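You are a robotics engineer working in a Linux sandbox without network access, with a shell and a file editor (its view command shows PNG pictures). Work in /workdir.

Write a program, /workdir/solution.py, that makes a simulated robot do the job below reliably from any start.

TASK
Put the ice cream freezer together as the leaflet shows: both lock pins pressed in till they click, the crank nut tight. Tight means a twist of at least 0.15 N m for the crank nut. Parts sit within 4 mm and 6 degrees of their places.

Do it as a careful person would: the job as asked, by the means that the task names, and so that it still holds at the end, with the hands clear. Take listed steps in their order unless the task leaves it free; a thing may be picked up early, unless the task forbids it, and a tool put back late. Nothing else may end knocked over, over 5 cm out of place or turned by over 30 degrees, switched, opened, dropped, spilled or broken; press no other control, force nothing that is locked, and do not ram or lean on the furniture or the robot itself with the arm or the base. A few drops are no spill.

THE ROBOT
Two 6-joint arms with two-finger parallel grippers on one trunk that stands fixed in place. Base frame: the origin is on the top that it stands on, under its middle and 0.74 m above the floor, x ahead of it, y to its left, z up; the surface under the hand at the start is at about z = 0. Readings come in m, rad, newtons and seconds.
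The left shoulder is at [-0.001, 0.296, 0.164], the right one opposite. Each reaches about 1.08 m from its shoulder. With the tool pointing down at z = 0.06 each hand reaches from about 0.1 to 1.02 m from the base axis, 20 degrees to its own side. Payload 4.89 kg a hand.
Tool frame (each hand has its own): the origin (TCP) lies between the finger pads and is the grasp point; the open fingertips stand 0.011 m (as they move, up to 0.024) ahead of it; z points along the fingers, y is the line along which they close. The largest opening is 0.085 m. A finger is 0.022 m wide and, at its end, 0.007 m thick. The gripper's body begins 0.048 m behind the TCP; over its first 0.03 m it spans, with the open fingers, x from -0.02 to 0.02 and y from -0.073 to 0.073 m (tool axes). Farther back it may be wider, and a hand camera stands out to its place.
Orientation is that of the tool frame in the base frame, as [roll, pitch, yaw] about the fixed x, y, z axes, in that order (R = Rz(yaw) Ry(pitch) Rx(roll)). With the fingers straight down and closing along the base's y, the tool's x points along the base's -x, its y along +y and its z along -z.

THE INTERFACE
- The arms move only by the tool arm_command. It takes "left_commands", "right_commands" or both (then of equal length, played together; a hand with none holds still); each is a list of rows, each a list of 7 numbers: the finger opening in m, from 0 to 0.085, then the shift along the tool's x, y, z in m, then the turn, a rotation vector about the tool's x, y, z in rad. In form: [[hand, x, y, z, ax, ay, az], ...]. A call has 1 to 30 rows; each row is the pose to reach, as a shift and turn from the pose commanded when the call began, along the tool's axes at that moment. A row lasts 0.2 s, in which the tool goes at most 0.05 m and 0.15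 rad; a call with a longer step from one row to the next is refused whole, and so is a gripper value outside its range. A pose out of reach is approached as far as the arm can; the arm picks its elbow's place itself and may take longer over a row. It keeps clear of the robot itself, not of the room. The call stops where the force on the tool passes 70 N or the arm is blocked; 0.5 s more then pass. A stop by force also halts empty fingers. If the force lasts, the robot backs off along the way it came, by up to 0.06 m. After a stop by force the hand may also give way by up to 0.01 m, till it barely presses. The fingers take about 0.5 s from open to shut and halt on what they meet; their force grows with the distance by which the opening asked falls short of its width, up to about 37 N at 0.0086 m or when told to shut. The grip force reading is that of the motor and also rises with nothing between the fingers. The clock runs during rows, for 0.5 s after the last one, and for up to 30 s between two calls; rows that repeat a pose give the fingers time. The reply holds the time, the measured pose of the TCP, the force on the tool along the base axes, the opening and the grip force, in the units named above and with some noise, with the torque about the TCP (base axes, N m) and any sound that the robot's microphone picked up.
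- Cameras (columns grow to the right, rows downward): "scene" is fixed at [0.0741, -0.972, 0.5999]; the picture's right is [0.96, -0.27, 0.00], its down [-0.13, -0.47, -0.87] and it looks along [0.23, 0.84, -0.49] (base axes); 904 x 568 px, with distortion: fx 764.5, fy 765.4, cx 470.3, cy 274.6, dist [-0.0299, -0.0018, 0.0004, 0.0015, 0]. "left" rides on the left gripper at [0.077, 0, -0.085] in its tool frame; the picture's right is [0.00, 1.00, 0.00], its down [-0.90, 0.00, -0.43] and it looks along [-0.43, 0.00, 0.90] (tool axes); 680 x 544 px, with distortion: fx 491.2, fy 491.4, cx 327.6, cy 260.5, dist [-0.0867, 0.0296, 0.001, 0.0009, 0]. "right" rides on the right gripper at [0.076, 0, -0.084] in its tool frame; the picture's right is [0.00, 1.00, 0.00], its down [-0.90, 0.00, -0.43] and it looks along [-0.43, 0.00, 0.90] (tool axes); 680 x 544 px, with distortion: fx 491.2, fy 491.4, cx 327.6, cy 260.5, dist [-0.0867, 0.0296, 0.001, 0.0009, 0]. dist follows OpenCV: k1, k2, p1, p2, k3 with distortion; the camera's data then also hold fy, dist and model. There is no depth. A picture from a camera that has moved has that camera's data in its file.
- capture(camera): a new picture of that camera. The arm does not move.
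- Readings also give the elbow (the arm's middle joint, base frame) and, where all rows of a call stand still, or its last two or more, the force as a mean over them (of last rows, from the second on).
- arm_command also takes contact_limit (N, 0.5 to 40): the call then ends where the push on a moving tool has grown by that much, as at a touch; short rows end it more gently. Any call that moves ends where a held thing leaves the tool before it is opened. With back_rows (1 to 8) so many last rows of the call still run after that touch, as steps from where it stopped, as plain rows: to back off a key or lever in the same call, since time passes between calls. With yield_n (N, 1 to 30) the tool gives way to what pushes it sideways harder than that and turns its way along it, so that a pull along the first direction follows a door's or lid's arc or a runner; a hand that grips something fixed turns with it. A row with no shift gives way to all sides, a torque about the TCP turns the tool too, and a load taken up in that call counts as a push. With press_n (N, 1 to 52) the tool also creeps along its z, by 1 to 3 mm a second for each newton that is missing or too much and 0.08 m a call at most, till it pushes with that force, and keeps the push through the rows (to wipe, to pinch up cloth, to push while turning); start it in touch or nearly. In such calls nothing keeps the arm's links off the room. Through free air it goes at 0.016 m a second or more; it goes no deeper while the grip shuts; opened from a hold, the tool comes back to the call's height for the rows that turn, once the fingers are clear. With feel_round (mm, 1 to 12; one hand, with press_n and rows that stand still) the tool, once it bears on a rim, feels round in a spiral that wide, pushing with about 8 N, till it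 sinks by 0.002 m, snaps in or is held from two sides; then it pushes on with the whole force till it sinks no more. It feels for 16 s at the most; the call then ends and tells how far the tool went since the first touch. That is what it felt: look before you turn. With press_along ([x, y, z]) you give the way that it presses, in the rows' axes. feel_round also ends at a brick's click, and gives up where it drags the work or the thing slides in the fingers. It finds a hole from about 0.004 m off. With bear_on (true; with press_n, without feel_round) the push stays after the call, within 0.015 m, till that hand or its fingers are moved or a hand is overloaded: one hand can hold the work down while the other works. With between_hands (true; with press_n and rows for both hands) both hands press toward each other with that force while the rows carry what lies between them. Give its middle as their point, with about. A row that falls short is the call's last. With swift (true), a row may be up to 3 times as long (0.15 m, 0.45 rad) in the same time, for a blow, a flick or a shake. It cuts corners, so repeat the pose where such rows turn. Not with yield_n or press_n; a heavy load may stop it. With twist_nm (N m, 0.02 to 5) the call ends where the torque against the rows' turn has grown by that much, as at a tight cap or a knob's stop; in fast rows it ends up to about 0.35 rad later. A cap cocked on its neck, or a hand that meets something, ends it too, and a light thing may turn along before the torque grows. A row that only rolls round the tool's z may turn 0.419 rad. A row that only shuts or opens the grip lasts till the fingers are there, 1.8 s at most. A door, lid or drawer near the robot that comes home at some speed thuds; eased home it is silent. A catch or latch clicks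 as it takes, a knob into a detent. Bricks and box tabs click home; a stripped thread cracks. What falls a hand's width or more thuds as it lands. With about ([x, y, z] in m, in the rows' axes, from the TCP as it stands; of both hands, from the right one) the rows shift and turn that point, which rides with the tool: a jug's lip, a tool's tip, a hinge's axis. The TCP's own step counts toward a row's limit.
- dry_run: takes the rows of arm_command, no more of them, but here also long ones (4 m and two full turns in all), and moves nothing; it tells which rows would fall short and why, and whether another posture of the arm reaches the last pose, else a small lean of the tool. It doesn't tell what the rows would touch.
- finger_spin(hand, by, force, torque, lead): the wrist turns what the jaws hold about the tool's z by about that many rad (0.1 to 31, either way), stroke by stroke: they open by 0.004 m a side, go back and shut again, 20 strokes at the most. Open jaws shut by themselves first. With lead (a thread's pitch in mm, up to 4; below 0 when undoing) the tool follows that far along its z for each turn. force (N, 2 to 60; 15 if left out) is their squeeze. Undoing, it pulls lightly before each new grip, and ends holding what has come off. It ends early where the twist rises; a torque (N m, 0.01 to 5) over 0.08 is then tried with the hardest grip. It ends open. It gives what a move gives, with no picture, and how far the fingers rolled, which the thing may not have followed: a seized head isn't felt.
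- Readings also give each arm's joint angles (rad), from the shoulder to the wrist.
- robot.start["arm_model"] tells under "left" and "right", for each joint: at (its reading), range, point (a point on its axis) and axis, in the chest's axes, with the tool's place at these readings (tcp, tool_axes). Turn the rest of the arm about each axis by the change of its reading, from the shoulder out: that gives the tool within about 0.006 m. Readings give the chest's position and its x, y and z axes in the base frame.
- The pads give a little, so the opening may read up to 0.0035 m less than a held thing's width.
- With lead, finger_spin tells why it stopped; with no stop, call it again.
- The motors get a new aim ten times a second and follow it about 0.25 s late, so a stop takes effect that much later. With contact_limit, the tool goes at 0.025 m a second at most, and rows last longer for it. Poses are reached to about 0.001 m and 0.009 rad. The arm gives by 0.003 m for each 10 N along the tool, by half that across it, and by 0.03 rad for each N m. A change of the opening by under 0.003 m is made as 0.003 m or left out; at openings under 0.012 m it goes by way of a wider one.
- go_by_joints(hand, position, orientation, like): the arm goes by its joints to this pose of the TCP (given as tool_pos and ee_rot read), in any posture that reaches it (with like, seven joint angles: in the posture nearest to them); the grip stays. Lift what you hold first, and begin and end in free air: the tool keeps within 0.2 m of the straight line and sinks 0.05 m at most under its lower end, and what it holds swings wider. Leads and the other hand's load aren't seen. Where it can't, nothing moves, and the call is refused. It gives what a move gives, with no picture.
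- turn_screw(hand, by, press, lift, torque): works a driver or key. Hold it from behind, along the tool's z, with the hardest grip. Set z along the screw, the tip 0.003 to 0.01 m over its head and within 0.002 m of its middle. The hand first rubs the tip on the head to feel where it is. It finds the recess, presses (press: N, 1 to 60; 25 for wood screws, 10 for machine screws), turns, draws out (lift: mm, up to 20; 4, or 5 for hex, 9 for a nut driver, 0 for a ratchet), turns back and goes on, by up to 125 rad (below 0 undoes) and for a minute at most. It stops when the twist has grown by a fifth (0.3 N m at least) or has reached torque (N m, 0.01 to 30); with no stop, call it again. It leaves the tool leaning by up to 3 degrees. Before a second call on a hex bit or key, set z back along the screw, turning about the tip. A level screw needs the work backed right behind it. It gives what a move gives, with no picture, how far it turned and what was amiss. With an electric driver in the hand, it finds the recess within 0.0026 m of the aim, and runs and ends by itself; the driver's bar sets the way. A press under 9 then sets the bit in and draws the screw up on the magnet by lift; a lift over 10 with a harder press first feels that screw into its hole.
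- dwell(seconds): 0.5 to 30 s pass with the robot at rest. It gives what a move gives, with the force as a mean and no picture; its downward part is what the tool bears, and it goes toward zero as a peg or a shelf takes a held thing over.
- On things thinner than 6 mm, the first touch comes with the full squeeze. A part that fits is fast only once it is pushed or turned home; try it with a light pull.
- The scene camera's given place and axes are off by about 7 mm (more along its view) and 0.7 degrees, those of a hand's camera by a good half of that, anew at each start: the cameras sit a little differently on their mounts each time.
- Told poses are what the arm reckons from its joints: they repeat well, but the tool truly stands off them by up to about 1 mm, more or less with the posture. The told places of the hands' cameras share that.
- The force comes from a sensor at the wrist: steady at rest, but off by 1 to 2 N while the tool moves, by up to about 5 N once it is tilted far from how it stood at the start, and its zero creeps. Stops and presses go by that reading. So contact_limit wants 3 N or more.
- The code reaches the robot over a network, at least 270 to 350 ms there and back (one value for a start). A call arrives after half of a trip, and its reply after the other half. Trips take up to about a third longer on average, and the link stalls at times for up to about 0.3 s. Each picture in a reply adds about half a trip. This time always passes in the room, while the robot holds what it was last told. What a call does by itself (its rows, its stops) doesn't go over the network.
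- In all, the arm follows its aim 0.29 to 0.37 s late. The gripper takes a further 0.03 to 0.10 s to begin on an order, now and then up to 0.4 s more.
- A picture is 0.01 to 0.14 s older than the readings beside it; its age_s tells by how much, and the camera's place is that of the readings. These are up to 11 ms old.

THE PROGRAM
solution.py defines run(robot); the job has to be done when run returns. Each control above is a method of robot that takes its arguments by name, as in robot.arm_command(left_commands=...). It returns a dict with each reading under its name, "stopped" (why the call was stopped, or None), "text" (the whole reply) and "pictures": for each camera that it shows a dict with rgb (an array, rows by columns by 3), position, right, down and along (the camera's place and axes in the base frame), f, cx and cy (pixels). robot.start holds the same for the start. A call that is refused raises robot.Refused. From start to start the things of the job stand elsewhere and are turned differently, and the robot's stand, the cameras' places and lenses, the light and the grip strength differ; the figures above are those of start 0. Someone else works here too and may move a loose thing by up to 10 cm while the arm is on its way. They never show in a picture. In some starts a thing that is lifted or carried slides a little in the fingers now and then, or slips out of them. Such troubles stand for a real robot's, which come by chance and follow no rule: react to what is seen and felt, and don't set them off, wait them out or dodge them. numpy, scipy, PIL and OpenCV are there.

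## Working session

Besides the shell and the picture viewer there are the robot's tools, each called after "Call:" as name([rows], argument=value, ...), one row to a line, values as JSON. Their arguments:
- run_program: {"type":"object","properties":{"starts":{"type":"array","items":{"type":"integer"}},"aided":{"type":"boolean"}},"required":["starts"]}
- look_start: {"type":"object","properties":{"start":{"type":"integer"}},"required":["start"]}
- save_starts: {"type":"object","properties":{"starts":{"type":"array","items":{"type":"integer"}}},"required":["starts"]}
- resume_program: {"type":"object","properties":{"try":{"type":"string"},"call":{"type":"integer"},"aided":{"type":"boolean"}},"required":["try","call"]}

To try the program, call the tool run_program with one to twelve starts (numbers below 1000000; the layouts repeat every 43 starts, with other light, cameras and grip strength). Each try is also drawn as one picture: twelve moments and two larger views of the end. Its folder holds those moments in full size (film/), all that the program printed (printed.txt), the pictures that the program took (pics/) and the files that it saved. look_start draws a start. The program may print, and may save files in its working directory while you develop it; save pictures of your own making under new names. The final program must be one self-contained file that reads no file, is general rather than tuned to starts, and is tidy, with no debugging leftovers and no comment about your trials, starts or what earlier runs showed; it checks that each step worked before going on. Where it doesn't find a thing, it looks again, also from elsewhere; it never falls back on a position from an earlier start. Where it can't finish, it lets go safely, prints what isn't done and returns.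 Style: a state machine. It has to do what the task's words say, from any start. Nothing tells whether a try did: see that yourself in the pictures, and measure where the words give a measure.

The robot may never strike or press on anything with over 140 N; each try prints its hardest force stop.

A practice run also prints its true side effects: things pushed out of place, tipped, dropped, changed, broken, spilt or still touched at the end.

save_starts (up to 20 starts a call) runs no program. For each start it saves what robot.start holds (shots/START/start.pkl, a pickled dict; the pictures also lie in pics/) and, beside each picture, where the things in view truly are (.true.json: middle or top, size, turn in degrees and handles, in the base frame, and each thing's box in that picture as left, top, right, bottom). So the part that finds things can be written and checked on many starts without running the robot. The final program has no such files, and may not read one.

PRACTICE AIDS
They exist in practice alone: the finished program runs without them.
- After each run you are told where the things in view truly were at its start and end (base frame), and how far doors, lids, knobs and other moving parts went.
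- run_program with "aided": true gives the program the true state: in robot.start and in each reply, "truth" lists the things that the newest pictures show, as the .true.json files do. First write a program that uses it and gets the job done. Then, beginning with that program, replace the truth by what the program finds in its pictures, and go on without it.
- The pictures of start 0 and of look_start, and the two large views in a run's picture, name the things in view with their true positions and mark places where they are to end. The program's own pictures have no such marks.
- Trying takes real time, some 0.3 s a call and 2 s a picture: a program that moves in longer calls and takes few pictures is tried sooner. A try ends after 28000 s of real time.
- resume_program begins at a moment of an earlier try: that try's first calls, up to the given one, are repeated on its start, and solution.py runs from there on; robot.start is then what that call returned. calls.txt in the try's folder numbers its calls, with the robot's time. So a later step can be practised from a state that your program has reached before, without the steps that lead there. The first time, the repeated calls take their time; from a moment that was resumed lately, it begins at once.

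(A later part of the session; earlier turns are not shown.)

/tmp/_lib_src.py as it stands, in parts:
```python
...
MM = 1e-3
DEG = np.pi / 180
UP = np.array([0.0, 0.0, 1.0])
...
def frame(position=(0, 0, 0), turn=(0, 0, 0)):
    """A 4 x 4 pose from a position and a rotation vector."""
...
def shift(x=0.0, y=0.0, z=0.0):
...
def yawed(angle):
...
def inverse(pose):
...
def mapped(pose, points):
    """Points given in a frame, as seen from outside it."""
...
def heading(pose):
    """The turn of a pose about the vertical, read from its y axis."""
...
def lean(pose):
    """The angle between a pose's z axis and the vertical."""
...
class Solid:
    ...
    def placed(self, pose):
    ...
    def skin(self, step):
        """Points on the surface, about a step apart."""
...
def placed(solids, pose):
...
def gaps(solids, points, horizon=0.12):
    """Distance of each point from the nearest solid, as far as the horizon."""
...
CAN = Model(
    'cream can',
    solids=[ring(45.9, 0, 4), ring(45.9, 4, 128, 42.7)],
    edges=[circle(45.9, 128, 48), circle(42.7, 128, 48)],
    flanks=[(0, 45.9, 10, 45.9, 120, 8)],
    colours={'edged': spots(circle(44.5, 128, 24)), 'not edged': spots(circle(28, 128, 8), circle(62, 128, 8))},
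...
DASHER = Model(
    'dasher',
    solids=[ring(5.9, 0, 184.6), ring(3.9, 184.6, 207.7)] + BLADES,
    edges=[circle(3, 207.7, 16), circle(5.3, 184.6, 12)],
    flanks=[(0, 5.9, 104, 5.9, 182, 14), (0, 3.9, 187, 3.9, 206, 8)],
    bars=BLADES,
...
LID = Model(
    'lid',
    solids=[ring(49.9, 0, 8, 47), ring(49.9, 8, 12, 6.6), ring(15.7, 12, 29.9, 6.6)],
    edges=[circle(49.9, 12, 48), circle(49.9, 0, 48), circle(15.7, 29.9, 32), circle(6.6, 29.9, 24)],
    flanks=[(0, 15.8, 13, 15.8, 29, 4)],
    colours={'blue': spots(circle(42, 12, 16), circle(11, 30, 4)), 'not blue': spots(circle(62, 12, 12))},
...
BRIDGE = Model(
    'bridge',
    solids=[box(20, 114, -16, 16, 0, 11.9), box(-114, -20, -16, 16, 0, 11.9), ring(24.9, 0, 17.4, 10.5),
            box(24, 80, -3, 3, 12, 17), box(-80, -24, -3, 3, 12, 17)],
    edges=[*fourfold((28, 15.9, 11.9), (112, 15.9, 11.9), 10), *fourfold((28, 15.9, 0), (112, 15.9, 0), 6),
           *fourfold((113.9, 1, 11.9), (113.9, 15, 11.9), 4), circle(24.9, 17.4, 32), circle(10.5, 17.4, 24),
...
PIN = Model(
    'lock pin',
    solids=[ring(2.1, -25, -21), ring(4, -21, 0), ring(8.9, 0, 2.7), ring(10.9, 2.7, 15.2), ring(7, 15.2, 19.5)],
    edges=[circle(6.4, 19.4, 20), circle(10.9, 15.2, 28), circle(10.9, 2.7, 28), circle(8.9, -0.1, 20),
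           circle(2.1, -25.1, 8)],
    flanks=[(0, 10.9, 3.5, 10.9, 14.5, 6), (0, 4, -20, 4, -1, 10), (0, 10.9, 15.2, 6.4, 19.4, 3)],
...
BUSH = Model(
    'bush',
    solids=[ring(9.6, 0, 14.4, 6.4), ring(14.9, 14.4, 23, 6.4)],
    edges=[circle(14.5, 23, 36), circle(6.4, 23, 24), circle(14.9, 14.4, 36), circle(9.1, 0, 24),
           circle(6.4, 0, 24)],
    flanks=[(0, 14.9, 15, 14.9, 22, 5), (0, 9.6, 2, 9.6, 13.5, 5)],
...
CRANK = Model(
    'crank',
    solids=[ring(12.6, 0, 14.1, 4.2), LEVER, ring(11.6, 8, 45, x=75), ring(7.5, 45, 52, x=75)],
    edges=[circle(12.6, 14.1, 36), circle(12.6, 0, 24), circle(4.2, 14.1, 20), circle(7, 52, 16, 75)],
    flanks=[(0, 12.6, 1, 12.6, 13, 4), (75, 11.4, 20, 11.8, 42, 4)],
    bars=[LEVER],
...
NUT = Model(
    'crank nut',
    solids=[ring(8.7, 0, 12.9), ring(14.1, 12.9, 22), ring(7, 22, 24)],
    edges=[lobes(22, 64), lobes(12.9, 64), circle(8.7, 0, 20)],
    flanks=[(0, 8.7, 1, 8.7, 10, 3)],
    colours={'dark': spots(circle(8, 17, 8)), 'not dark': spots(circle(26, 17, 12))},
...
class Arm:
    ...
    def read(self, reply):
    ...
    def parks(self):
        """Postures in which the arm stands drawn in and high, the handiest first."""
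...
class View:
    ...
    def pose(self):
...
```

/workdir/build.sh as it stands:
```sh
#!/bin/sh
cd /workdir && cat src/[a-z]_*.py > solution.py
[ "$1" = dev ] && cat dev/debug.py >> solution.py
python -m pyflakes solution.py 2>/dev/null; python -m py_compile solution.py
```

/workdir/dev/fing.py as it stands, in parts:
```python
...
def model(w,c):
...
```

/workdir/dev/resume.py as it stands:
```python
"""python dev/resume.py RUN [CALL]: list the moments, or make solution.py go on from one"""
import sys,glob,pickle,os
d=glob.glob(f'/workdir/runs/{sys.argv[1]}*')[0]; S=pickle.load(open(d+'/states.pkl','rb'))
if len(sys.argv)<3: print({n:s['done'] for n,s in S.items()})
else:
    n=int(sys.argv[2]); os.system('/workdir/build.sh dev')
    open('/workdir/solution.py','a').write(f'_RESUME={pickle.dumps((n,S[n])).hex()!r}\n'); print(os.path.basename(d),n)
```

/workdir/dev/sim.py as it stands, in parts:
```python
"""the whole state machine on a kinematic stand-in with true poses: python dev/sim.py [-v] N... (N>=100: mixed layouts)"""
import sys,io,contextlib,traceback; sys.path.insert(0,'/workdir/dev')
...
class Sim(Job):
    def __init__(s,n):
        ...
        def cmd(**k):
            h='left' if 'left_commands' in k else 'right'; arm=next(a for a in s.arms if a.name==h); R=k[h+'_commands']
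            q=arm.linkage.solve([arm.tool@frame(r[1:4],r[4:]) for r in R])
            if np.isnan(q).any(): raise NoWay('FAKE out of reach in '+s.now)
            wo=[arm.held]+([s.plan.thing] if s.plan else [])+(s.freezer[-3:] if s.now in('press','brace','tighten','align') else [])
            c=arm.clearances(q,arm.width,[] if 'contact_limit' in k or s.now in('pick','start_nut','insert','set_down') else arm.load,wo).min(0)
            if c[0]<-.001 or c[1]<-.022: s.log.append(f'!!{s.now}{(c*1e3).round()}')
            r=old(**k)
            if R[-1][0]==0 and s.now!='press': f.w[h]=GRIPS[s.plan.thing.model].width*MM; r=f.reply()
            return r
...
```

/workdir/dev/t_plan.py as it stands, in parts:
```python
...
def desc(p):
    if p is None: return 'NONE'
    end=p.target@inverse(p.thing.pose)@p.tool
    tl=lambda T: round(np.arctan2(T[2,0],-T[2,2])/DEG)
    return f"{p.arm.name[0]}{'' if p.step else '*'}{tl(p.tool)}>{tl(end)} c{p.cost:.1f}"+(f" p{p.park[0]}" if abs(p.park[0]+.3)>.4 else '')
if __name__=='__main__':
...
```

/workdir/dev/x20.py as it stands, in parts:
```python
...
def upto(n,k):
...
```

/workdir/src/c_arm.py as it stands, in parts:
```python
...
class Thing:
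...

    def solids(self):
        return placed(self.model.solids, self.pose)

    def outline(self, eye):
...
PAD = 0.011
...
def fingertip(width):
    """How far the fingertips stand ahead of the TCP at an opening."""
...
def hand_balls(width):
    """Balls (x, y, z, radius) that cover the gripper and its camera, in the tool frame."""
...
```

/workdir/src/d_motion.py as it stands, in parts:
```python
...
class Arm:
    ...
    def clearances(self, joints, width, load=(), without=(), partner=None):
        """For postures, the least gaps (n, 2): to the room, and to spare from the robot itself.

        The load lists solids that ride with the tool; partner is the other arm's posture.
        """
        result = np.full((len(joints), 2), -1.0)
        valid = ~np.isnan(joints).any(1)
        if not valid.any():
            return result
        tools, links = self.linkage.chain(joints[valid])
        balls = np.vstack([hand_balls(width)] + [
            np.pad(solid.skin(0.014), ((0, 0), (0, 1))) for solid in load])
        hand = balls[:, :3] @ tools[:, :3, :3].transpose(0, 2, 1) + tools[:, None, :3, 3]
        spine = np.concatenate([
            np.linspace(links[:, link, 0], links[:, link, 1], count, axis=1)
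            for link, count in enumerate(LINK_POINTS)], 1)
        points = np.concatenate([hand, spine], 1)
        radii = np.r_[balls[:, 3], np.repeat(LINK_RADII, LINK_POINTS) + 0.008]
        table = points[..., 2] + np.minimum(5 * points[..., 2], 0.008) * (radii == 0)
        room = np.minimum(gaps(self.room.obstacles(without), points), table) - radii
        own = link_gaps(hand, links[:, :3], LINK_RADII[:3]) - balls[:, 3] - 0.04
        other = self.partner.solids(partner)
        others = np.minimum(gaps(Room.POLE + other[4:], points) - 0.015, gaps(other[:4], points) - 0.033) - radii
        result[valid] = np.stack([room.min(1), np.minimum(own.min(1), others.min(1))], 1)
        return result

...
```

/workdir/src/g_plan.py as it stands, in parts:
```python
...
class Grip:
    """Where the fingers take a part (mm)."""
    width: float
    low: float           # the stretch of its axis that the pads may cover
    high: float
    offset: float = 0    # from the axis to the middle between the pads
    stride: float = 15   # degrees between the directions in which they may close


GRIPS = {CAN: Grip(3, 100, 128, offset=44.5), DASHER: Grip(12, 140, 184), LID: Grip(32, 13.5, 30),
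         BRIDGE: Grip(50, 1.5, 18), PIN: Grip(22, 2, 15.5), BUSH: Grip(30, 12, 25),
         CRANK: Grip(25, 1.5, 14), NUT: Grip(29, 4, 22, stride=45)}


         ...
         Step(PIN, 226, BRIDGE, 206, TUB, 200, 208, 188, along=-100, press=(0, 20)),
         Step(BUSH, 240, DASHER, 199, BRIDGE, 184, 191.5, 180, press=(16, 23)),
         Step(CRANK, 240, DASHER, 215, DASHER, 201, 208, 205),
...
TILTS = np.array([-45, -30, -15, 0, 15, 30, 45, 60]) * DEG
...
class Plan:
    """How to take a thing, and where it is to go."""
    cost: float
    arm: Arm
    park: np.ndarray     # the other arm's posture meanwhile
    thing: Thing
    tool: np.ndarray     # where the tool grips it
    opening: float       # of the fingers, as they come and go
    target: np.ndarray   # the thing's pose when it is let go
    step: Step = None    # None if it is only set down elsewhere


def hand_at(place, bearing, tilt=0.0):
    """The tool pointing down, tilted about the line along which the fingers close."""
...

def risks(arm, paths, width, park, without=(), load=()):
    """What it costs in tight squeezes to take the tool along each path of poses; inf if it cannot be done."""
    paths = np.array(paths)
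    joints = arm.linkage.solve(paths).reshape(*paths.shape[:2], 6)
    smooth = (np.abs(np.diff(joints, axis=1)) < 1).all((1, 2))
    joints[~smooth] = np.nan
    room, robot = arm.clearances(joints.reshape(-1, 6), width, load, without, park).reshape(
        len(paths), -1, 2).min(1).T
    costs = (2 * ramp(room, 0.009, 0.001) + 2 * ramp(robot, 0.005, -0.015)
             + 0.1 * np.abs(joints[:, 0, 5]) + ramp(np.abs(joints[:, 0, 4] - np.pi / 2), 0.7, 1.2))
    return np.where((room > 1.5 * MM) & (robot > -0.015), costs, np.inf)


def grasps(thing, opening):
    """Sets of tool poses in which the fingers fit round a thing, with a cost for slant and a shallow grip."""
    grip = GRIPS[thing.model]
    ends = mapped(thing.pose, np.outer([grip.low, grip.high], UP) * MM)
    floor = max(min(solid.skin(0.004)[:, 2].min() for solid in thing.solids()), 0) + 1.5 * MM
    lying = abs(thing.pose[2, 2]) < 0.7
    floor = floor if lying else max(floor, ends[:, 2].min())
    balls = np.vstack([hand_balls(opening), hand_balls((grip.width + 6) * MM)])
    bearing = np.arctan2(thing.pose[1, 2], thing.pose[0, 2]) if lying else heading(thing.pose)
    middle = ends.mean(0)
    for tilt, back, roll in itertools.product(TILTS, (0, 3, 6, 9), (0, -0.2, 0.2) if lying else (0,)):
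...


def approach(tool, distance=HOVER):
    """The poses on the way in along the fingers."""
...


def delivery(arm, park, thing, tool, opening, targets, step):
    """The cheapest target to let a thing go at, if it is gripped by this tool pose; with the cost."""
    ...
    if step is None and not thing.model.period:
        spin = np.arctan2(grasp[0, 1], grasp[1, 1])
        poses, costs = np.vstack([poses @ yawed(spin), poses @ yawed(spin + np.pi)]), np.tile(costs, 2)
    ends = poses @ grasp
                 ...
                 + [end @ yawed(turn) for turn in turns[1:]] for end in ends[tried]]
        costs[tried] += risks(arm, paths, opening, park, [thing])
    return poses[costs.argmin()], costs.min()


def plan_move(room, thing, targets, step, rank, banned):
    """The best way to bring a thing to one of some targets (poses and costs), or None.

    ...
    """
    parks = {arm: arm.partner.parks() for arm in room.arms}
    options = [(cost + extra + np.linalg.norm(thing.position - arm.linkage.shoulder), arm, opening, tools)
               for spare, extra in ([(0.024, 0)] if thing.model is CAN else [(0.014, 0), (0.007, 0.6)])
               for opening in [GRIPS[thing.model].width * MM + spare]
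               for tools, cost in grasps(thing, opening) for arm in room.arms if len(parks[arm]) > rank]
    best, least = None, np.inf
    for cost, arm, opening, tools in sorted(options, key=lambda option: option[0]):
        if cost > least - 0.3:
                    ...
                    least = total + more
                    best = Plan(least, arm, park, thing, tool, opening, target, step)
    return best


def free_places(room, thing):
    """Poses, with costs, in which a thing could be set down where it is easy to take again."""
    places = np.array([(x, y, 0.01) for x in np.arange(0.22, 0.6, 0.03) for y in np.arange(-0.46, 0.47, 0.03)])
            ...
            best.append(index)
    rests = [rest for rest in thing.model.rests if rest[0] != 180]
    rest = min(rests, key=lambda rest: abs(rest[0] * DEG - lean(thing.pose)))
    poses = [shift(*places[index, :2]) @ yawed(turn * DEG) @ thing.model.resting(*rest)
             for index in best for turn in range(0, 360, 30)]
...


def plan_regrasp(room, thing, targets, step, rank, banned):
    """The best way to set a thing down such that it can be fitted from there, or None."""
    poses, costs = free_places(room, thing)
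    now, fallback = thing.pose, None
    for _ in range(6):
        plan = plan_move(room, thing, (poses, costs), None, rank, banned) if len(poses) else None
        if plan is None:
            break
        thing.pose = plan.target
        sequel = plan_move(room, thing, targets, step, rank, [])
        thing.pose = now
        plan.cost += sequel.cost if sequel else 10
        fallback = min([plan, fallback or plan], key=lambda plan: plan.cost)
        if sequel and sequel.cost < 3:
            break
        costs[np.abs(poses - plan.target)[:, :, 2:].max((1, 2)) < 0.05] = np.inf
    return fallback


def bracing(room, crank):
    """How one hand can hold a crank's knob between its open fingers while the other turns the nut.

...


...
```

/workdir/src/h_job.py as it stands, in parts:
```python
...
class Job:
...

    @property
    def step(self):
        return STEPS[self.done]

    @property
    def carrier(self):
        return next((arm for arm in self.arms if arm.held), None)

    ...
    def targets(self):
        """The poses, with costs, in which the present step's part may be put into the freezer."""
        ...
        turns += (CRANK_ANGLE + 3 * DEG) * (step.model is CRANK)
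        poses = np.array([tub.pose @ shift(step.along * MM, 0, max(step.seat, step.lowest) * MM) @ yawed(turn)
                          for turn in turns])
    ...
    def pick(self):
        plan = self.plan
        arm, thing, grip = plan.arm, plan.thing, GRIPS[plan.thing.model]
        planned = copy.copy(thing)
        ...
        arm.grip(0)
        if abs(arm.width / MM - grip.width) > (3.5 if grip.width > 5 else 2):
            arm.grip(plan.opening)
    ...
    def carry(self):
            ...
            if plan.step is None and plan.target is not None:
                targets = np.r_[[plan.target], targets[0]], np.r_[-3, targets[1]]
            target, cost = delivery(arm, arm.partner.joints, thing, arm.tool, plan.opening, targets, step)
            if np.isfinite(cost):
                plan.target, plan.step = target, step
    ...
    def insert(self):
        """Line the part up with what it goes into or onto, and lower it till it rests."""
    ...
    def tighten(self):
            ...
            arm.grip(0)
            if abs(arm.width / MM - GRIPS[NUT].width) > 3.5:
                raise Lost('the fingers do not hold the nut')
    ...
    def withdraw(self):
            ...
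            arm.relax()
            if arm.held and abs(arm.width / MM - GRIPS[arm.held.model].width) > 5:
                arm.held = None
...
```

```bash
cd /workdir && export OMP_NUM_THREADS=1 OPENBLAS_NUM_THREADS=1 && python - <<'EOF'
import re
p='src/g_plan.py'; s=open(p).read()
def rep(a,b,n=1):
    global s
    assert s.count(a)==n,(a,s.count(a)); s=s.replace(a,b)
rep("""    stride: float = 15   # degrees between the directions in which they may close
""","""    stride: float = 15   # degrees between the directions in which they may close
    play: float = 3.5    # by how much the opening may then differ from the width
    endwise: bool = False
""")
rep("""GRIPS = {CAN: Grip(3, 100, 128, offset=44.5), DASHER: Grip(12, 140, 184), LID: Grip(32, 13.5, 30),
         BRIDGE: Grip(50, 1.5, 18), PIN: Grip(22, 2, 15.5), BUSH: Grip(30, 12, 25),
         CRANK: Grip(25, 1.5, 14), NUT: Grip(29, 4, 22, stride=45)}
""","""GRIPS = {CAN: Grip(3, 100, 128, offset=44.5, play=2), DASHER: Grip(12, 140, 184), LID: Grip(32, 13.5, 30),
         BRIDGE: Grip(50, 1.5, 18), PIN: Grip(22, 2, 15.5), BUSH: Grip(30, 12, 25),
         CRANK: Grip(25, 1.5, 14), NUT: Grip(29, 4, 22, stride=45)}
END_GRIPS = {PIN: Grip(44, -25, 19.5, play=5, endwise=True), BUSH: Grip(27, 1.5, 23.5, play=7, endwise=True)}
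""")
rep("""    thing: Thing
    tool: np.ndarray     # where""","""    thing: Thing
    grip: Grip
    tool: np.ndarray     # where""")
a=s.index("def grasps("); b=s.index("def approach(")
s=s[:a]+'''def grasps(thing, grip, opening):
    """Sets of tool poses in which the fingers fit round a thing, with a cost for slant and a shallow grip."""
    ends = mapped(thing.pose, np.outer([grip.low, grip.high], UP) * MM)
    floor = max(min(solid.skin(0.004)[:, 2].min() for solid in thing.solids()), 0) + 1.5 * MM
    floor = floor if thing.lying else max(floor, ends[:, 2].min())
    balls = np.vstack([hand_balls(opening), hand_balls((grip.width + 6) * MM)])
    bearing = np.arctan2(thing.pose[1, 2], thing.pose[0, 2]) if thing.lying else heading(thing.pose)
    turns = range(90 * grip.endwise, 360, 180 if thing.lying else grip.stride)
    middle = ends.mean(0)
    for tilt, back, way in itertools.product(TILTS, (0, 3, 6, 9), (0, -1, 1) if thing.lying else (0,)):
        roll, aside = (0, 5 * MM * way) if grip.endwise else (0.2 * way, 0)
        tools = np.array([
            frame(middle) @ yawed(bearing + turn * DEG) @ frame(turn=(roll, 0, 0))
            @ hand_at((aside - PAD * np.sin(tilt), offset * MM, floor + PAD * abs(np.sin(tilt)) - middle[2]), 0, tilt)
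            @ shift(z=-fingertip(grip.width * MM) - back * MM)
            for turn in turns for offset in {grip.offset, -grip.offset}])
        depth = (fingertip(grip.width * MM) - mapped(inverse(tools[0]), middle)[2]) / MM
        points = balls[:, :3] @ tools[:, :3, :3].transpose(0, 2, 1) + tools[:, None, :3, 3]
        fits = (gaps(thing.solids(), points, 0.05) - balls[:, 3]).min(1) > 1 * MM
        if depth > 2 and fits.any():
            yield tools[fits], (abs(tilt) * (0.1 if thing.lying and not grip.endwise else 0.9) + 7 / (depth + 1) - 0.6
                                + 0.05 * back + 0.6 * abs(way) + 2 * grip.endwise)


'''+s[b:]
rep("""        spin = np.arctan2(grasp[0, 1], grasp[1, 1])
""","""        spin = np.arctan2(*grasp[:2, int(abs(grasp[2, 1]) < 0.7)])
""")
rep("""    options = [(cost + extra + np.linalg.norm(thing.position - arm.linkage.shoulder), arm, opening, tools)
               for spare, extra in ([(0.024, 0)] if thing.model is CAN else [(0.014, 0), (0.007, 0.6)])
               for opening in [GRIPS[thing.model].width * MM + spare]
               for tools, cost in grasps(thing, opening) for arm in room.arms if len(parks[arm]) > rank]
    best, least = None, np.inf
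    for cost, arm, opening, tools in sorted""","""    grips = [GRIPS[thing.model]]
    if step is None and thing.lying and thing.model in END_GRIPS:
        grips.append(END_GRIPS[thing.model])
    options = [(cost + extra + np.linalg.norm(thing.position - arm.linkage.shoulder), arm, grip, opening, tools)
               for spare, extra in ([(0.024, 0)] if thing.model is CAN else [(0.014, 0), (0.007, 0.6)])
               for grip in grips for opening in [grip.width * MM + spare]
               for tools, cost in grasps(thing, grip, opening) for arm in room.arms if len(parks[arm]) > rank]
    best, least = None, np.inf
    for cost, arm, grip, opening, tools in sorted""")
rep("Plan(least, arm, park, thing, tool,","Plan(least, arm, park, thing, grip, tool,")
rep('''def free_places(room, thing):
    """Poses, with costs, in which a thing could be set down where it is easy to take again."""''','''def free_places(room, thing, rest=None):
    """Poses, with costs, in which a thing could be set down where it is easy to take again.

    Unless a way to lie is given, it is the one nearest to the thing's present lean.
    """''')
rep("""    rests = [rest for rest in thing.model.rests if rest[0] != 180]
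    rest = min(rests, key=lambda rest: abs(rest[0] * DEG - lean(thing.pose)))
""","""    rest = rest or min(thing.model.rests, key=lambda rest: abs(rest[0] * DEG - lean(thing.pose)))
""")
a=s.index("def plan_regrasp("); b=s.index("def bracing(")
s=s[:a]+'''def plan_regrasp(room, thing, targets, step, rank, banned):
    """The best way to set a thing down such that it can be fitted from there, or None."""
    now, plans = thing.pose, []
    for rest in sorted(thing.model.rests):
        poses, costs = free_places(room, thing, rest)
        for _ in range(6 if len(poses) else 0):
            plan = plan_move(room, thing, (poses, costs), None, rank, banned)
            if plan is None:
                break
            thing.pose = plan.target
            sequel = plan_move(room, thing, targets, step, rank, [])
            thing.pose = now
            plan.cost += sequel.cost if sequel else 10 + rest[0] / 20
            plans.append(plan)
            if sequel and sequel.cost < 3:
                return min(plans, key=lambda plan: plan.cost)
            costs[np.abs(poses - plan.target)[:, :, 2:].max((1, 2)) < 0.05] = np.inf
    return min(plans, key=lambda plan: plan.cost, default=None)


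'''+s[b:]
open(p,'w').write(s)

p='src/c_arm.py'; s=open(p).read()
rep("""    def solids(self):
        return placed(self.model.solids, self.pose)
""","""    @property
    def lying(self):
        return abs(self.pose[2, 2]) < 0.7

    def solids(self):
        return placed(self.model.solids, self.pose)
""")
open(p,'w').write(s)

p='src/h_job.py'; s=open(p).read()
rep("plan.arm, plan.thing, GRIPS[plan.thing.model]","plan.arm, plan.thing, plan.grip")
rep("> (3.5 if grip.width > 5 else 2):","> grip.play:")
rep("""            if abs(arm.width / MM - GRIPS[NUT].width) > 3.5:""","""            if abs(arm.width / MM - GRIPS[NUT].width) > GRIPS[NUT].play:""")
rep("abs(arm.width / MM - GRIPS[arm.held.model].width) > 5:","abs(arm.width / MM - self.plan.grip.width) > self.plan.grip.play + 1:")
rep("max(step.seat, step.lowest) * MM)","(step.highest - 2) * MM)")
open(p,'w').write(s)

p='dev/sim.py'; s=open(p).read()
rep("if c[0]<-.001 or c[1]<-.022:","if (c[0]<-.001 and not(s.now=='set_down' and c[0]>-.026)) or c[1]<-.022:")
rep("f.w[h]=GRIPS[s.plan.thing.model].width*MM","f.w[h]=s.plan.grip.width*MM")
open(p,'w').write(s)
p='dev/t_plan.py'; s=open(p).read()
rep("{'' if p.step else '*'}{tl(p.tool)}>{tl(end)} c","{'' if p.step else '*'+'E'*p.grip.endwise}{tl(p.tool)}>{tl(end)} c")
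open(p,'w').write(s)
EOF
grep -h "left the tool\|slipped" runs/*/printed.txt | cut -c1-260 | head; (timeout 500 python dev/sim.py 4 20 1 > /tmp/a.txt 2>&1 & timeout 500 python dev/sim.py 23 17 19 > /tmp/b.txt 2>&1; wait; cat /tmp/a.txt /tmp/b.txt | cut -c1-1200)
```

```text
STOP stopped in row 10 (right hand): the held thing left the tool; the commanded pose is now the measured one
STOP stopped in row 10 (right hand): the held thing left the tool; the commanded pose is now th
stopped in row 10 (right hand): the held thing left the tool; the commanded pose is now the measured one
STOP stopped in row 5 (right hand): the held thing left the tool; the commanded pose is now the
fast | pos [ 0.4988 -0.2048  0.195 ] F [-0.2, 0.0, -0.5] T [0.02, -0.02, 0.0] w 0.0 stop stopped in row 5 (right hand): the held thing left the tool; the comma {'time_s': 145.8}
STOP stopped in row 5 (right hand): the held thing left the tool; the commanded pose is now the
lift | pos [ 0.4977 -0.2037  0.2082] F [0.1, 0.4, -0.1] T [-0.06, 0.02, -0.01] w 0.0 stop stopped in row 5 (right hand): the held thing left the tool; the comma {'time_s': 92.2}
STOP stopped in row 7 (right hand): the held thing left the tool; the commanded pose is now the
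lift | pos [ 0.5011 -0.2037  0.2998] F [0.3, -0.2, 0.0] T [0.05, 0.08, 0.0] w 0.0 stop stopped in row 7 (right hand): the held thing left the tool; the comma {'time_s': 132.4, 'heard': 'thud'}
4 FAIL@4 6s <insert: FAKE out of reach in insert> | <recover: FAKE out of reach in recover> | <recover: FAKE out of reach in recover> | <recover: FAKE out of reach in recover> | <recover: FAKE out of reach in recover> | <recover: FAKE out of reach in recover> | <recover: FAKE out of reach in recover> | <recover: FAKE out of reach in recover> | <give_up: FAKE out of reach in give_up>
20 ok 30s pin r*15>15 2.5 | ush r*E0>0 5.5 | nut r*30>30 2.3 | 3
1 ok 24s pin r*15>15 3.2 | pin r*15>15 4.6 | 3
23 ok 20s pin r*E0>0 5.0 | 3
17 FAIL@6 228s ush r*60>-30 6.7 | ush r*60>-30 6.7 | ush r*60>-30 6.7 | ush r*60>-30 6.7 | ush r*60>-30 6.7 | ush r*60>-30 6.7 | ush r*60>-30 6.7 | ush r*60>-30 6.7 | ush r*60>-30 6.7
19 ok 23s pin r*-30>-30 3.6 | ush r-15>54 3.8 | !!insert[-3. 19.] | !!insert[-3. 19.] | 3
```

```bash
cd /workdir && export OMP_NUM_THREADS=1 OPENBLAS_NUM_THREADS=1 && sed -i 's/(step.highest - 2) \* MM)/max(step.seat, step.lowest) * MM)/' src/h_job.py && sed -i 's/Step(BUSH, 240, DASHER, 199, BRIDGE, 184, 191.5, 180/Step(BUSH, 240, DASHER, 199, BRIDGE, 188, 191.5, 180/' src/g_plan.py && cat > dev/x23.py <<'EOF'
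import sys; sys.path.insert(0,'/workdir/dev')
from x20 import *
room,L,R,st,T,(b,)=upto(int(sys.argv[1]),6)
for k in range(3):
    t0=time.time()
    p=plan_move(room,b,T,st,0,[]); print('direct',desc(p))
    p=plan_regrasp(room,b,T,st,0,[]); print('regrasp',desc(p),b.position,lean(b.pose)/DEG,'->',p.target[:3,3],lean(p.target)/DEG,time.time()-t0)
    b.pose=p.target
EOF
python dev/x23.py 17 & python dev/x23.py 4 > /tmp/b.txt; wait; cat /tmp/b.txt
```

```text
direct NONE
regrasp r*60>-30 c7.4 [ 0.52 -0.14  0.02] 180.0 -> [ 0.52 -0.16  0.01] 90.0 17.581400156021118
direct r30>-60 c4.6
regrasp r*-30>60 c3.1 [ 0.52 -0.16  0.01] 90.0 -> [ 0.46 -0.22  0.  ] 8.537736462515939e-07 4.53864860534668
direct r0>0 c1.0
regrasp r*0>0 c1.8 [ 0.46 -0.22  0.  ] 8.537736462515939e-07 -> [ 0.46 -0.22  0.  ] 0.0 0.9266700744628906
direct NONE
regrasp l*60>-30 c6.8 [ 0.57 -0.21  0.02] 180.0 -> [ 0.55 -0.28  0.01] 90.0 23.46193289756775
direct r60>-30 c3.0
regrasp r*60>-30 c2.4 [ 0.55 -0.28  0.01] 90.0 -> [ 0.55 -0.28  0.  ] 0.0 4.000525712966919
direct r0>0 c1.1
regrasp r*0>0 c1.9 [ 0.55 -0.28  0.  ] 0.0 -> [ 0.55 -0.28  0.  ] 0.0 0.8700191974639893
```

```bash
cd /workdir && export OMP_NUM_THREADS=1 OPENBLAS_NUM_THREADS=1 && cat > dev/ed.py <<'EOF'
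class Ed:
    def __init__(s,p): s.p='/workdir/'+p; s.s=open(s.p).read()
    def rep(s,a,b,n=1):
        assert s.s.count(a)==n,(a,s.s.count(a)); s.s=s.s.replace(a,b); return s
    def between(s,a,b,new):
        i=s.s.index(a); j=s.s.index(b,i+1); s.s=s.s[:i]+new+s.s[j:]; return s
    def save(s): open(s.p,'w').write(s.s)
EOF
python - <<'EOF'
import sys; sys.path.insert(0,'dev')
from ed import Ed
e=Ed('src/g_plan.py')
e.rep("def risks(arm, paths, width, park, without=(), load=()):","def risks(arm, paths, width, park, without, margin=1.5 * MM):")
e.rep("""    room, robot = arm.clearances(joints.reshape(-1, 6), width, load, without, park).reshape(
        len(paths), -1, 2).min(1).T
""","""    clearances = arm.clearances(joints.reshape(-1, 6), width, (), without, park)
    room, robot = clearances.reshape(len(paths), -1, 2).min(1).T
""")
e.rep("np.where((room > 1.5 * MM) & (robot > -0.015), costs, np.inf)","np.where((room > margin) & (robot > margin - 0.0165), costs, np.inf)")
e.rep("def delivery(arm, park, thing, tool, opening, targets, step):","def delivery(arm, park, thing, tool, opening, targets, step, margin=1.5 * MM):")
e.rep("costs[tried] += risks(arm, paths, opening, park, [thing])","costs[tried] += risks(arm, paths, opening, park, [thing], margin)")
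e.save()
Ed('src/d_motion.py').rep("np.minimum(5 * points[..., 2], 0.008) * (radii == 0)","np.clip(5 * points[..., 2], 0, 0.008) * (radii == 0)").save()
Ed('src/h_job.py').rep("plan.opening, targets, step)\n            if np.isfinite","plan.opening, targets, step, -MM)\n            if np.isfinite").rep("np.r_[-3, targets[1]]","np.r_[-6, targets[1]]").save()
Ed('dev/sim.py').rep("c[0]>-.026","c[0]>-.0055").save()
EOF
./build.sh dev; nohup sh -c 'python dev/sim.py 4 17 19 24 25 26 27 28 29 30 31 32 100 101 102 103 104 105 106 107 108 109 110 111 112 113 114 115 116 117 118 119 > /tmp/sim1.txt 2>&1' >/dev/null 2>&1 &
sleep 100; cat /tmp/sim1.txt | cut -c1-600
```

```text
(no output)
```

Call:
run_program(starts=[4,20], aided=true)

```text
start 4: the program ran to its end; ended at 870 s after 475 calls; force stops 0; side effects: none; picture: runs/035_start4/film.png
truly, at the start (base frame, m): freezer tub middle [0.221, 0.005, 0.094], turned 178.0 degrees; cream can middle [0.502, 0.215, 0.064], turned -64.0 degrees; dasher middle [0.3, 0.391, 0.104], turned -154.0 degrees; can lid middle [0.112, 0.186, 0.015], turned -33.0 degrees; freezer bridge middle [0.508, -0.111, 0.009], turned -91.0 degrees; bearing bush middle [0.568, -0.207, 0.012], turned -16.0 degrees; freezer crank middle [0.122, -0.15, 0.026], turned 22.0 degrees; lock pin middle [0.232, -0.327, 0.011], turned -140.0 degrees; lock pin middle [0.223, -0.161, 0.011], turned 94.0 degrees; crank nut middle [0.298, -0.322, 0.012], turned -83.0 degrees; leaflet middle [0.683, 0.01, 0.133], turned -91.0 degrees; pin holder middle [0.375, -0.23, 0.015], turned -90.0 degrees
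truly, at the end (base frame, m): freezer tub middle [0.221, 0.005, 0.094], turned 178.0 degrees; cream can middle [0.22, 0.005, 0.08], turned -106.0 degrees; dasher middle [0.222, 0.005, 0.124], turned 138.0 degrees; can lid middle [0.221, 0.005, 0.15], turned -54.0 degrees; freezer bridge middle [0.221, 0.005, 0.185], turned 178.0 degrees; bearing bush middle [0.49, -0.34, 0.012], turned -151.0 degrees; lock pin middle [0.121, 0.009, 0.186], turned 39.0 degrees; lock pin middle [0.321, 0.002, 0.186], turned 87.0 degrees; crank nut middle [0.298, -0.322, 0.012], turned -83.0 degrees
2 0.63/79
[insert #336-352 t579 cpu1] 
   #361 r {'contact_limit': 5} z241.0 F[1.1, 1.0, 0.1] Tz0.0 w0.0  row 10 (right hand): touch; the comm
   #362 r {'press_n': 28} z231.6 F[-3.3, -0.8, 28.6] Tz0.0 w0.0 snap 
lock pin: in place
[press #352-365 t600 cpu0] 
[choose #365-365 t600 cpu5] bush l* 60>-30 c7.1 at [ 0.569 -0.207  0.021]
   #372 confirm bush:(-0.2,0.9,0.0) t180.0/180 0.46/108
   #376 confirm bush:(0.0,0.3,-1.2) t180.0/180 0.53/110
[pick #365-387 t645 cpu1] 
   #388 sight_held bush:(0.4,-0.3,-0.1) t179.7/180 0.60/117 0.60/118 0.60/117 d[ 0.3  0.  -0.2] r[-0.   0.4 -0. ]
[carry #387-388 t645 cpu0] bush l* 60>60 c7.1 at [ 0.568 -0.206  0.098]
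   #395 sight_held bush:(-0.6,-1.0,-0.1) t180.0/180 0.66/117 0.66/117 0.65/116 d[ 0.1 -0.  -0.2] r[0.  0.1 0. ]
   #399 l {'contact_limit': 5} z24.1 F[1.0, 5.8, 0.8] Tz-0.2 w0.03  row 10 (left hand): touch; the comma
   #403 confirm bush:(-0.1,0.3,-0.7) t180.0/180 0.57/110
[set_down #388-403 t674 cpu1] 
[choose #403-403 t674 cpu16] bush r* 60>-30 c5.8 at [ 0.49  -0.34   0.023]
   #410 confirm bush:(1.2,0.4,-0.5) t180.0/180 0.77/84
   #413 r {} z80.7 F[2.6, 3.5, -1.3] Tz0.47 w0.0443  row 8 (right hand): the arm was blocked; the commanded pose is now the measured one
[pick #403-413 t712 cpu1] 
PICK: the right arm was stopped: stopped in row 8 (right hand): the arm was blocked; the commanded pose is now the measured one
[recover #413-413 t712 cpu0] 
[survey #413-437 t756 cpu8] 
[choose #437-437 t756 cpu15] bush r* 60>-30 c6.0 at [ 0.491 -0.34   0.021]
   #440 confirm bush:(1.2,0.0,-0.5) t180.0/180 0.66/108
   #443 r {} z84.5 F[3.2, 3.4, -1.5] Tz0.45 w0.0443  row 8 (right hand): the arm was blocked (hand on something outside); the commanded p
[pick #437-443 t789 cpu1] 
PICK: the right arm was stopped: stopped in row 8 (right hand): the arm was blocked (hand on something outside); the commanded pose is now the measured one
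[recover #443-443 t789 cpu0] 
[survey #443-467 t833 cpu7] 
[choose #467-467 t833 cpu15] bush r* 60>-30 c5.9 at [ 0.491 -0.34   0.021]
   #470 confirm bush:(1.4,0.2,-0.2) t180.0/180 0.65/108
   #473 r {} z85.2 F[2.8, 3.2, -1.9] Tz0.43 w0.0443  row 8 (right hand): the arm was blocked (hand on something outside); the commanded p
[pick #467-473 t865 cpu1] 
PICK: the right arm was stopped: stopped in row 8 (right hand): the arm was blocked (hand on something outside); the commanded pose is now the measured one
Not done: bush, crank, crank nut
[give_up #473-473 t865 cpu0] 
[finish #473-475 t870 cpu0]

start 20: the program ran to its end; ended at 621 s after 367 calls; force stops 0; side effects: none; picture: runs/035_start20/film.png
truly, at the start (base frame, m): freezer tub middle [0.267, 0.03, 0.094], turned 67.0 degrees; cream can middle [0.488, 0.234, 0.064], turned -56.0 degrees; dasher middle [0.493, 0.06, 0.104], turned -99.0 degrees; can lid middle [0.221, 0.281, 0.015], turned 7.0 degrees; freezer bridge middle [0.543, -0.373, 0.009], turned 111.0 degrees; bearing bush middle [0.354, -0.326, 0.013], turned 113.0 degrees; freezer crank middle [0.226, -0.252, 0.026], turned 74.0 degrees; lock pin middle [0.438, -0.032, 0.011], turned -105.0 degrees; lock pin middle [0.284, -0.352, 0.011], turned 14.0 degrees; crank nut middle [0.229, -0.363, 0.012], turned 169.0 degrees; leaflet middle [0.683, 0.032, 0.133], turned -89.0 degrees; pin holder middle [0.379, -0.27, 0.015], turned -70.0 degrees
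truly, at the end (base frame, m): freezer tub middle [0.267, 0.03, 0.094], turned 67.0 degrees; cream can middle [0.267, 0.03, 0.08], turned -110.0 degrees; dasher middle [0.267, 0.03, 0.124], turned -113.0 degrees; can lid middle [0.267, 0.03, 0.15], turned -47.0 degrees; freezer bridge middle [0.267, 0.03, 0.185], turned -113.0 degrees; bearing bush middle [0.354, -0.326, 0.013], turned 113.0 degrees; freezer crank middle [0.226, -0.252, 0.026], turned 74.0 degrees; lock pin middle [0.307, 0.122, 0.186], turned -132.0 degrees; lock pin middle [0.228, -0.062, 0.186], turned 179.0 degrees; crank nut middle [0.229, -0.363, 0.012], turned 169.0 degrees
2.3 F[-3.7, -5.6, 27.5] Tz0.02 w0.0 snap 
lock pin: in place
[press #222-235 t354 cpu0] 
[choose #235-235 t354 cpu4] lock pin r* 15>15 c3.3 at [ 0.28  -0.352  0.008]
   #238 confirm  pin:(-0.3,0.5,0.0) t90.0/90 0.67/108
   #242 confirm  pin:(-0.6,0.3,-0.4) t90.0/90 0.61/114
[pick #235-253 t384 cpu1] 
   #254 sight_held  pin:(0.0,-0.1,0.3) t89.9/90 0.62/110 0.65/110 0.65/110 d[ 0.1 -0.1 -0.9] r[-0.1  0.1  0.2]
[carry #253-254 t384 cpu0] lock pin r* 15>15 c3.3 at [ 0.281 -0.352  0.086]
   #257 sight_held  pin:(-0.5,0.3,0.6) t89.9/90 0.63/110 0.63/110 0.64/110 d[ 0.1  0.  -0.1] r[ 0.1  0.3 -0.1]
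   #261 r {'contact_limit': 5} z30.5 F[0.0, -1.1, 0.4] Tz0.0 w0.022  row 9 (right hand): touch; the comma
   #265 confirm  pin:(-0.2,0.0,-0.7) t90.0/90 0.57/114
[set_down #254-265 t400 cpu0] 
[choose #265-265 t400 cpu1] lock pin r 45>-45 c2.0 at [ 0.426 -0.463  0.01 ]
   #270 confirm  pin:(-0.8,1.1,0.1) t90.0/90 0.65/120
   #274 confirm  pin:(-0.4,0.1,-0.7) t90.0/90 0.60/110
[pick #265-285 t432 cpu1] 
   #286 sight_held  pin:(-0.2,0.0,0.0) t89.5/90 0.56/113 0.56/114 0.56/114 d[ 0.1  0.  -0.6] r[ 0.  -0.4 -0. ]
[carry #285-286 t432 cpu0] lock pin r 45>-45 c2.0 at [ 0.425 -0.463  0.086]
   #289 sight_freezer tub:(0.4,-0.3,0.8) t0.0/0 y-0.0 idge:(0.7,-0.1,0.6) t0.3/0 y0.3 0.75/347 0.78/119
   #294 sight_held  pin:(-0.4,-0.6,0.9) t0.1/0 0.52/113 0.55/114 0.55/114 d[ 0.4 -0.2 -0.6] r[ 0.2  0.  -0. ]
   #294 sight_freezer tub:(0.4,-0.4,0.8) t0.0/0 y-0.1 idge:(0.7,-0.0,0.6) t0.3/0 y0.2 0.71/697 0.78/236
   #302 r {'contact_limit': 6} z220.1 F[2.9, -1.8, -2.8] Tz0.32 w0.0217  row 5 (right hand): touch; the comma
   #306 check_seat  pin:(0.1,-0.2,0.9) t0.2/3 z202.4 0.64/100
[insert #286-306 t459 cpu1] 
   #317 r {'contact_limit': 5} z241.6 F[0.1, -0.5, -0.3] Tz0.03 w0.0  row 11 (right hand): touch; the comm
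   #318 r {'press_n': 28} z231.9 F[-6.8, -4.1, 26.3] Tz0.04 w0.0 snap 
lock pin: in place
[press #306-321 t481 cpu0] 
[choose #321-321 t481 cpu79] lock pin r 45>45 c2.0 at [ 0.229 -0.062  0.188]
CHOOSE: no way is found to take the bush
[recover #321-321 t481 cpu0] 
[survey #321-345 t553 cpu7] 
[choose #345-345 t553 cpu68] lock pin r 45>45 c2.0 at [ 0.228 -0.062  0.187]
CHOOSE: no way is found to take the bush
[recover #345-345 t553 cpu0] 
[survey #345-367 t621 cpu7] 
[choose #367-367 t621 cpu76] lock pin r 45>45 c2.0 at [ 0.228 -0.062  0.187]
CHOOSE: no way is found to take the bush
Not done: bush, crank, crank nut
[give_up #367-367 t621 cpu0] 
[finish #367-367 t621 cpu0]
```

```bash
cd /workdir; cat /tmp/sim1.txt | cut -c1-700
```

```text
4 ok 118s pin r*0>0 3.4 | ush l*60>-30 6.8 | ush r*60>-30 5.9 | ush r*60>-30 5.9 | ush r*60>-30 5.9 | ush r*60>-30 5.9 | ush r*60>-30 5.9 | ush r*60>-30 5.9 | 3
17 FAIL@6 255s ush r*60>-30 7.4 | ush r*60>-30 7.5 | ush r*60>-30 7.5 | ush r*60>-30 7.5 | ush r*60>-30 7.5 | ush r*60>-30 7.5 | ush r*60>-30 7.5 | ush r*60>-30 7.5 | ush r*60>-30 7.5
19 ok 28s pin r*-30>-30 4.4 | ush r*-15>54 3.0 | 3
24 ok 22s ush r*0>0 0.9 | pin r*0>0 4.4 | 3
25 ok 17s 3
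26 ok 28s pin r*0>0 3.5 | pin r*-30>-30 4.0 | 3
27 ok 20s pin r*0>0 2.9 | 3
28 ok 19s ush r*0>0 1.0 | pin r*0>0 2.8 | 3
29 ok 29s pin r*0>0 3.6 | pin r*-15>-15 5.7 | 3
30 ok 38s pin r*0>0 3.0 | 3
31 FAIL@6 146s pin r*0>0 3.0 | ush r*60>-30 7.4 | ush r*60>-30 7.5 | ush r*60>-30 7.5 | ush r*60>-30 7.5 | ush r*60>-30 7.5 | ush r*60>-30 7.5 | ush r*60>-30 7.5 | ush r*60>-30 7.5 | ush r*60>-30 7.5
32 ok 17s 3
100 FAIL@6 185s ush r*60>-30 6.0 | ush r*60>-30 7.6 | ush r*60>-30 7.6 | ush r*60>-30 7.6 | ush r*60>-30 7.6 | ush r*60>-30 7.6 | ush r*60>-30 7.6 | ush r*60>-30 7.6 | ush r*60>-30 7.6
101 ok 18s nut r*45>45 2.7 | 3
102 ok 83s pin r*-30>-30 5.0 | nut r*0>0 0.8 | ank l-30>-30 5.2 p-1.5 | <pick: the left arm finds no clear way> | ank l-15>-15 2.7 p0.5 | 3
103 ok 24s pin r*30>30 3.6 | 3
104 ok 24s 3
105 ok 28s pin l*0>0 3.9 | pin r*E45>0 6.2 | 3
106 ok 19s 3
107 ok 22s pin r*0>0 3.6 | nut r*15>15 1.8 | 3
108 ok 33s pin l*0>0 4.0 | 3
109 ok 28s nut l0>0 3.6 | 3
110 ok 32s pin r*45>45 5.5 | nut r*-15>-15 3.6 | 3
111 ok 53s pin r*60>60 5.1 | nut l*-30>-30 4.4 p0.5 | !!pick[-3. 19.] | 3
112 ok 30s pin r*45>45 3.9 | nut r*15>15 1.7 | -27
113 ok 23s pin l-30>60 6.9 | nut r*30>30 2.3 | 3
114 ok 27s pin r30>-60 4.4 | pin r*45>45 4.7 | 3
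```

```bash
cd /workdir && ls runs/035_start4 runs/035_start4/film; sed -n '/^41[0-4]\b/p;/^44[0-4]\b/p' runs/035_start4/calls.txt | cut -c1-200; python dev/resume.py 035_start4; python dev/resume.py 035_start20; cat dev/x17.py dev/looks.py | head -60
```

```text
runs/035_start4:
calls.txt
film
film.png
looks.pkl
pics
printed.txt
solution.py
states.pkl

runs/035_start4/film:
00_0s.png
01_40s.png
02_75s.png
03_113s.png
04_166s.png
05_207s.png
06_287s.png
07_360s.png
08_497s.png
09_692s.png
10_779s.png
11_870s.png
410 705.8 s capture
411 708.2 s arm_command
412 708.6 s dry_run
413 712.0 s arm_command
414 712.4 s dry_run
440 783.0 s capture
441 785.2 s arm_command
442 785.6 s dry_run
443 789.1 s arm_command
444 789.5 s dry_run
{26: 0, 67: 1, 104: 2, 145: 3, 187: 4, 245: 5, 288: 5, 318: 5, 365: 6, 403: 6, 437: 6, 467: 6}
{26: 0, 64: 1, 101: 2, 144: 3, 187: 4, 235: 5, 265: 5, 321: 6, 345: 6, 367: 6}
import sys; sys.path.insert(0,'/workdir/dev')
from looks import *
run=sys.argv[1]; ns=[int(a) for a in sys.argv[2:]]
V=looks(run); L={l['n']:l for l in pickle.load(open(glob.glob(f'/workdir/runs/{run}*')[0]+'/looks.pkl','rb'))[1]}
ims=[]
for n in ns:
    v=V[n]; print(n,v.arm.name,v.tool[:3,3].round(4).tolist(),'z',v.tool[:3,2],'y',v.tool[:3,1]); 
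    for t in uniq(L[n]['truth']): print('    ',t['name'],t['centre'],t['yaw'],t['tilt'])
    v.load=[]; ims.append(draw(v,v.room.things))
grid(ims,2)
import sys; sys.path.insert(0,'/workdir/dev')
from data import *
MODELS={m.name:m for m in NAMES.values()}
def looks(run):
    """views of a dev run: dict call number -> (view, room, truth things)"""
    d=glob.glob(f'/workdir/runs/{run}*')[0]; st,L=pickle.load(open(d+'/looks.pkl','rb')); rb=Rb(); rb.start=st
    pics=sorted(glob.glob(d+'/pics/*.png'),key=lambda f:int(os.path.basename(f).split('_')[0])); pics=pics[len(pics)-len(L):]
    mounts={l['arm']:l['mount'] for l in L}; out={}
    for l,f in zip(L,pics):
        room=Room(); room.unseen=[]; A={h:Arm(rb,h,room) for h in('left','right')}
        for h,a in A.items(): a.tool,a.joints,a.width=l['arms'][h]; a.mount=mounts.get(h,CAMERA)
        room.things=[Thing(MODELS[n],p) for n,p in l['things']]; a=A[l['arm']]
        if l['held'] is not None: a.take(room.things[l['held']])
        v=View.__new__(View); v.arm=a; v.tool=l['tool']; v.lens=l['lens']; v.distortion=l['dist']; v.file=f; v.size=np.array([680,544])
        v.image=cv2.imread(f)[...,::-1].astype(np.float32); v.robot=a.solids(camera=False)+a.partner.solids()+Room.POLE; v.load=placed(a.load,a.tool)
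        v.room=room; v.truth=[true_thing(t) for t in uniq(l['truth'])]; v.n=l['n']; out[l['n']]=v
    return out
def crop(v,things,k=3,others=(),size=None,mark=True):
    p=np.vstack([t.outline(v.pose[:3,3])[0] for t in things]); u,ins=v.project(p); u=u[ins]
    lo=np.maximum(u.min(0)-15,0).astype(int); hi=np.minimum(u.max(0)+15,v.size).astype(int)
    if size: k=min(size/(hi-lo).max(),8)
    v=copy.copy(v); v.load=[]
    im=draw(v,things if mark else [],others,k); return im[int(lo[1]*k):int(hi[1]*k),int(lo[0]*k):int(hi[0]*k)]
```

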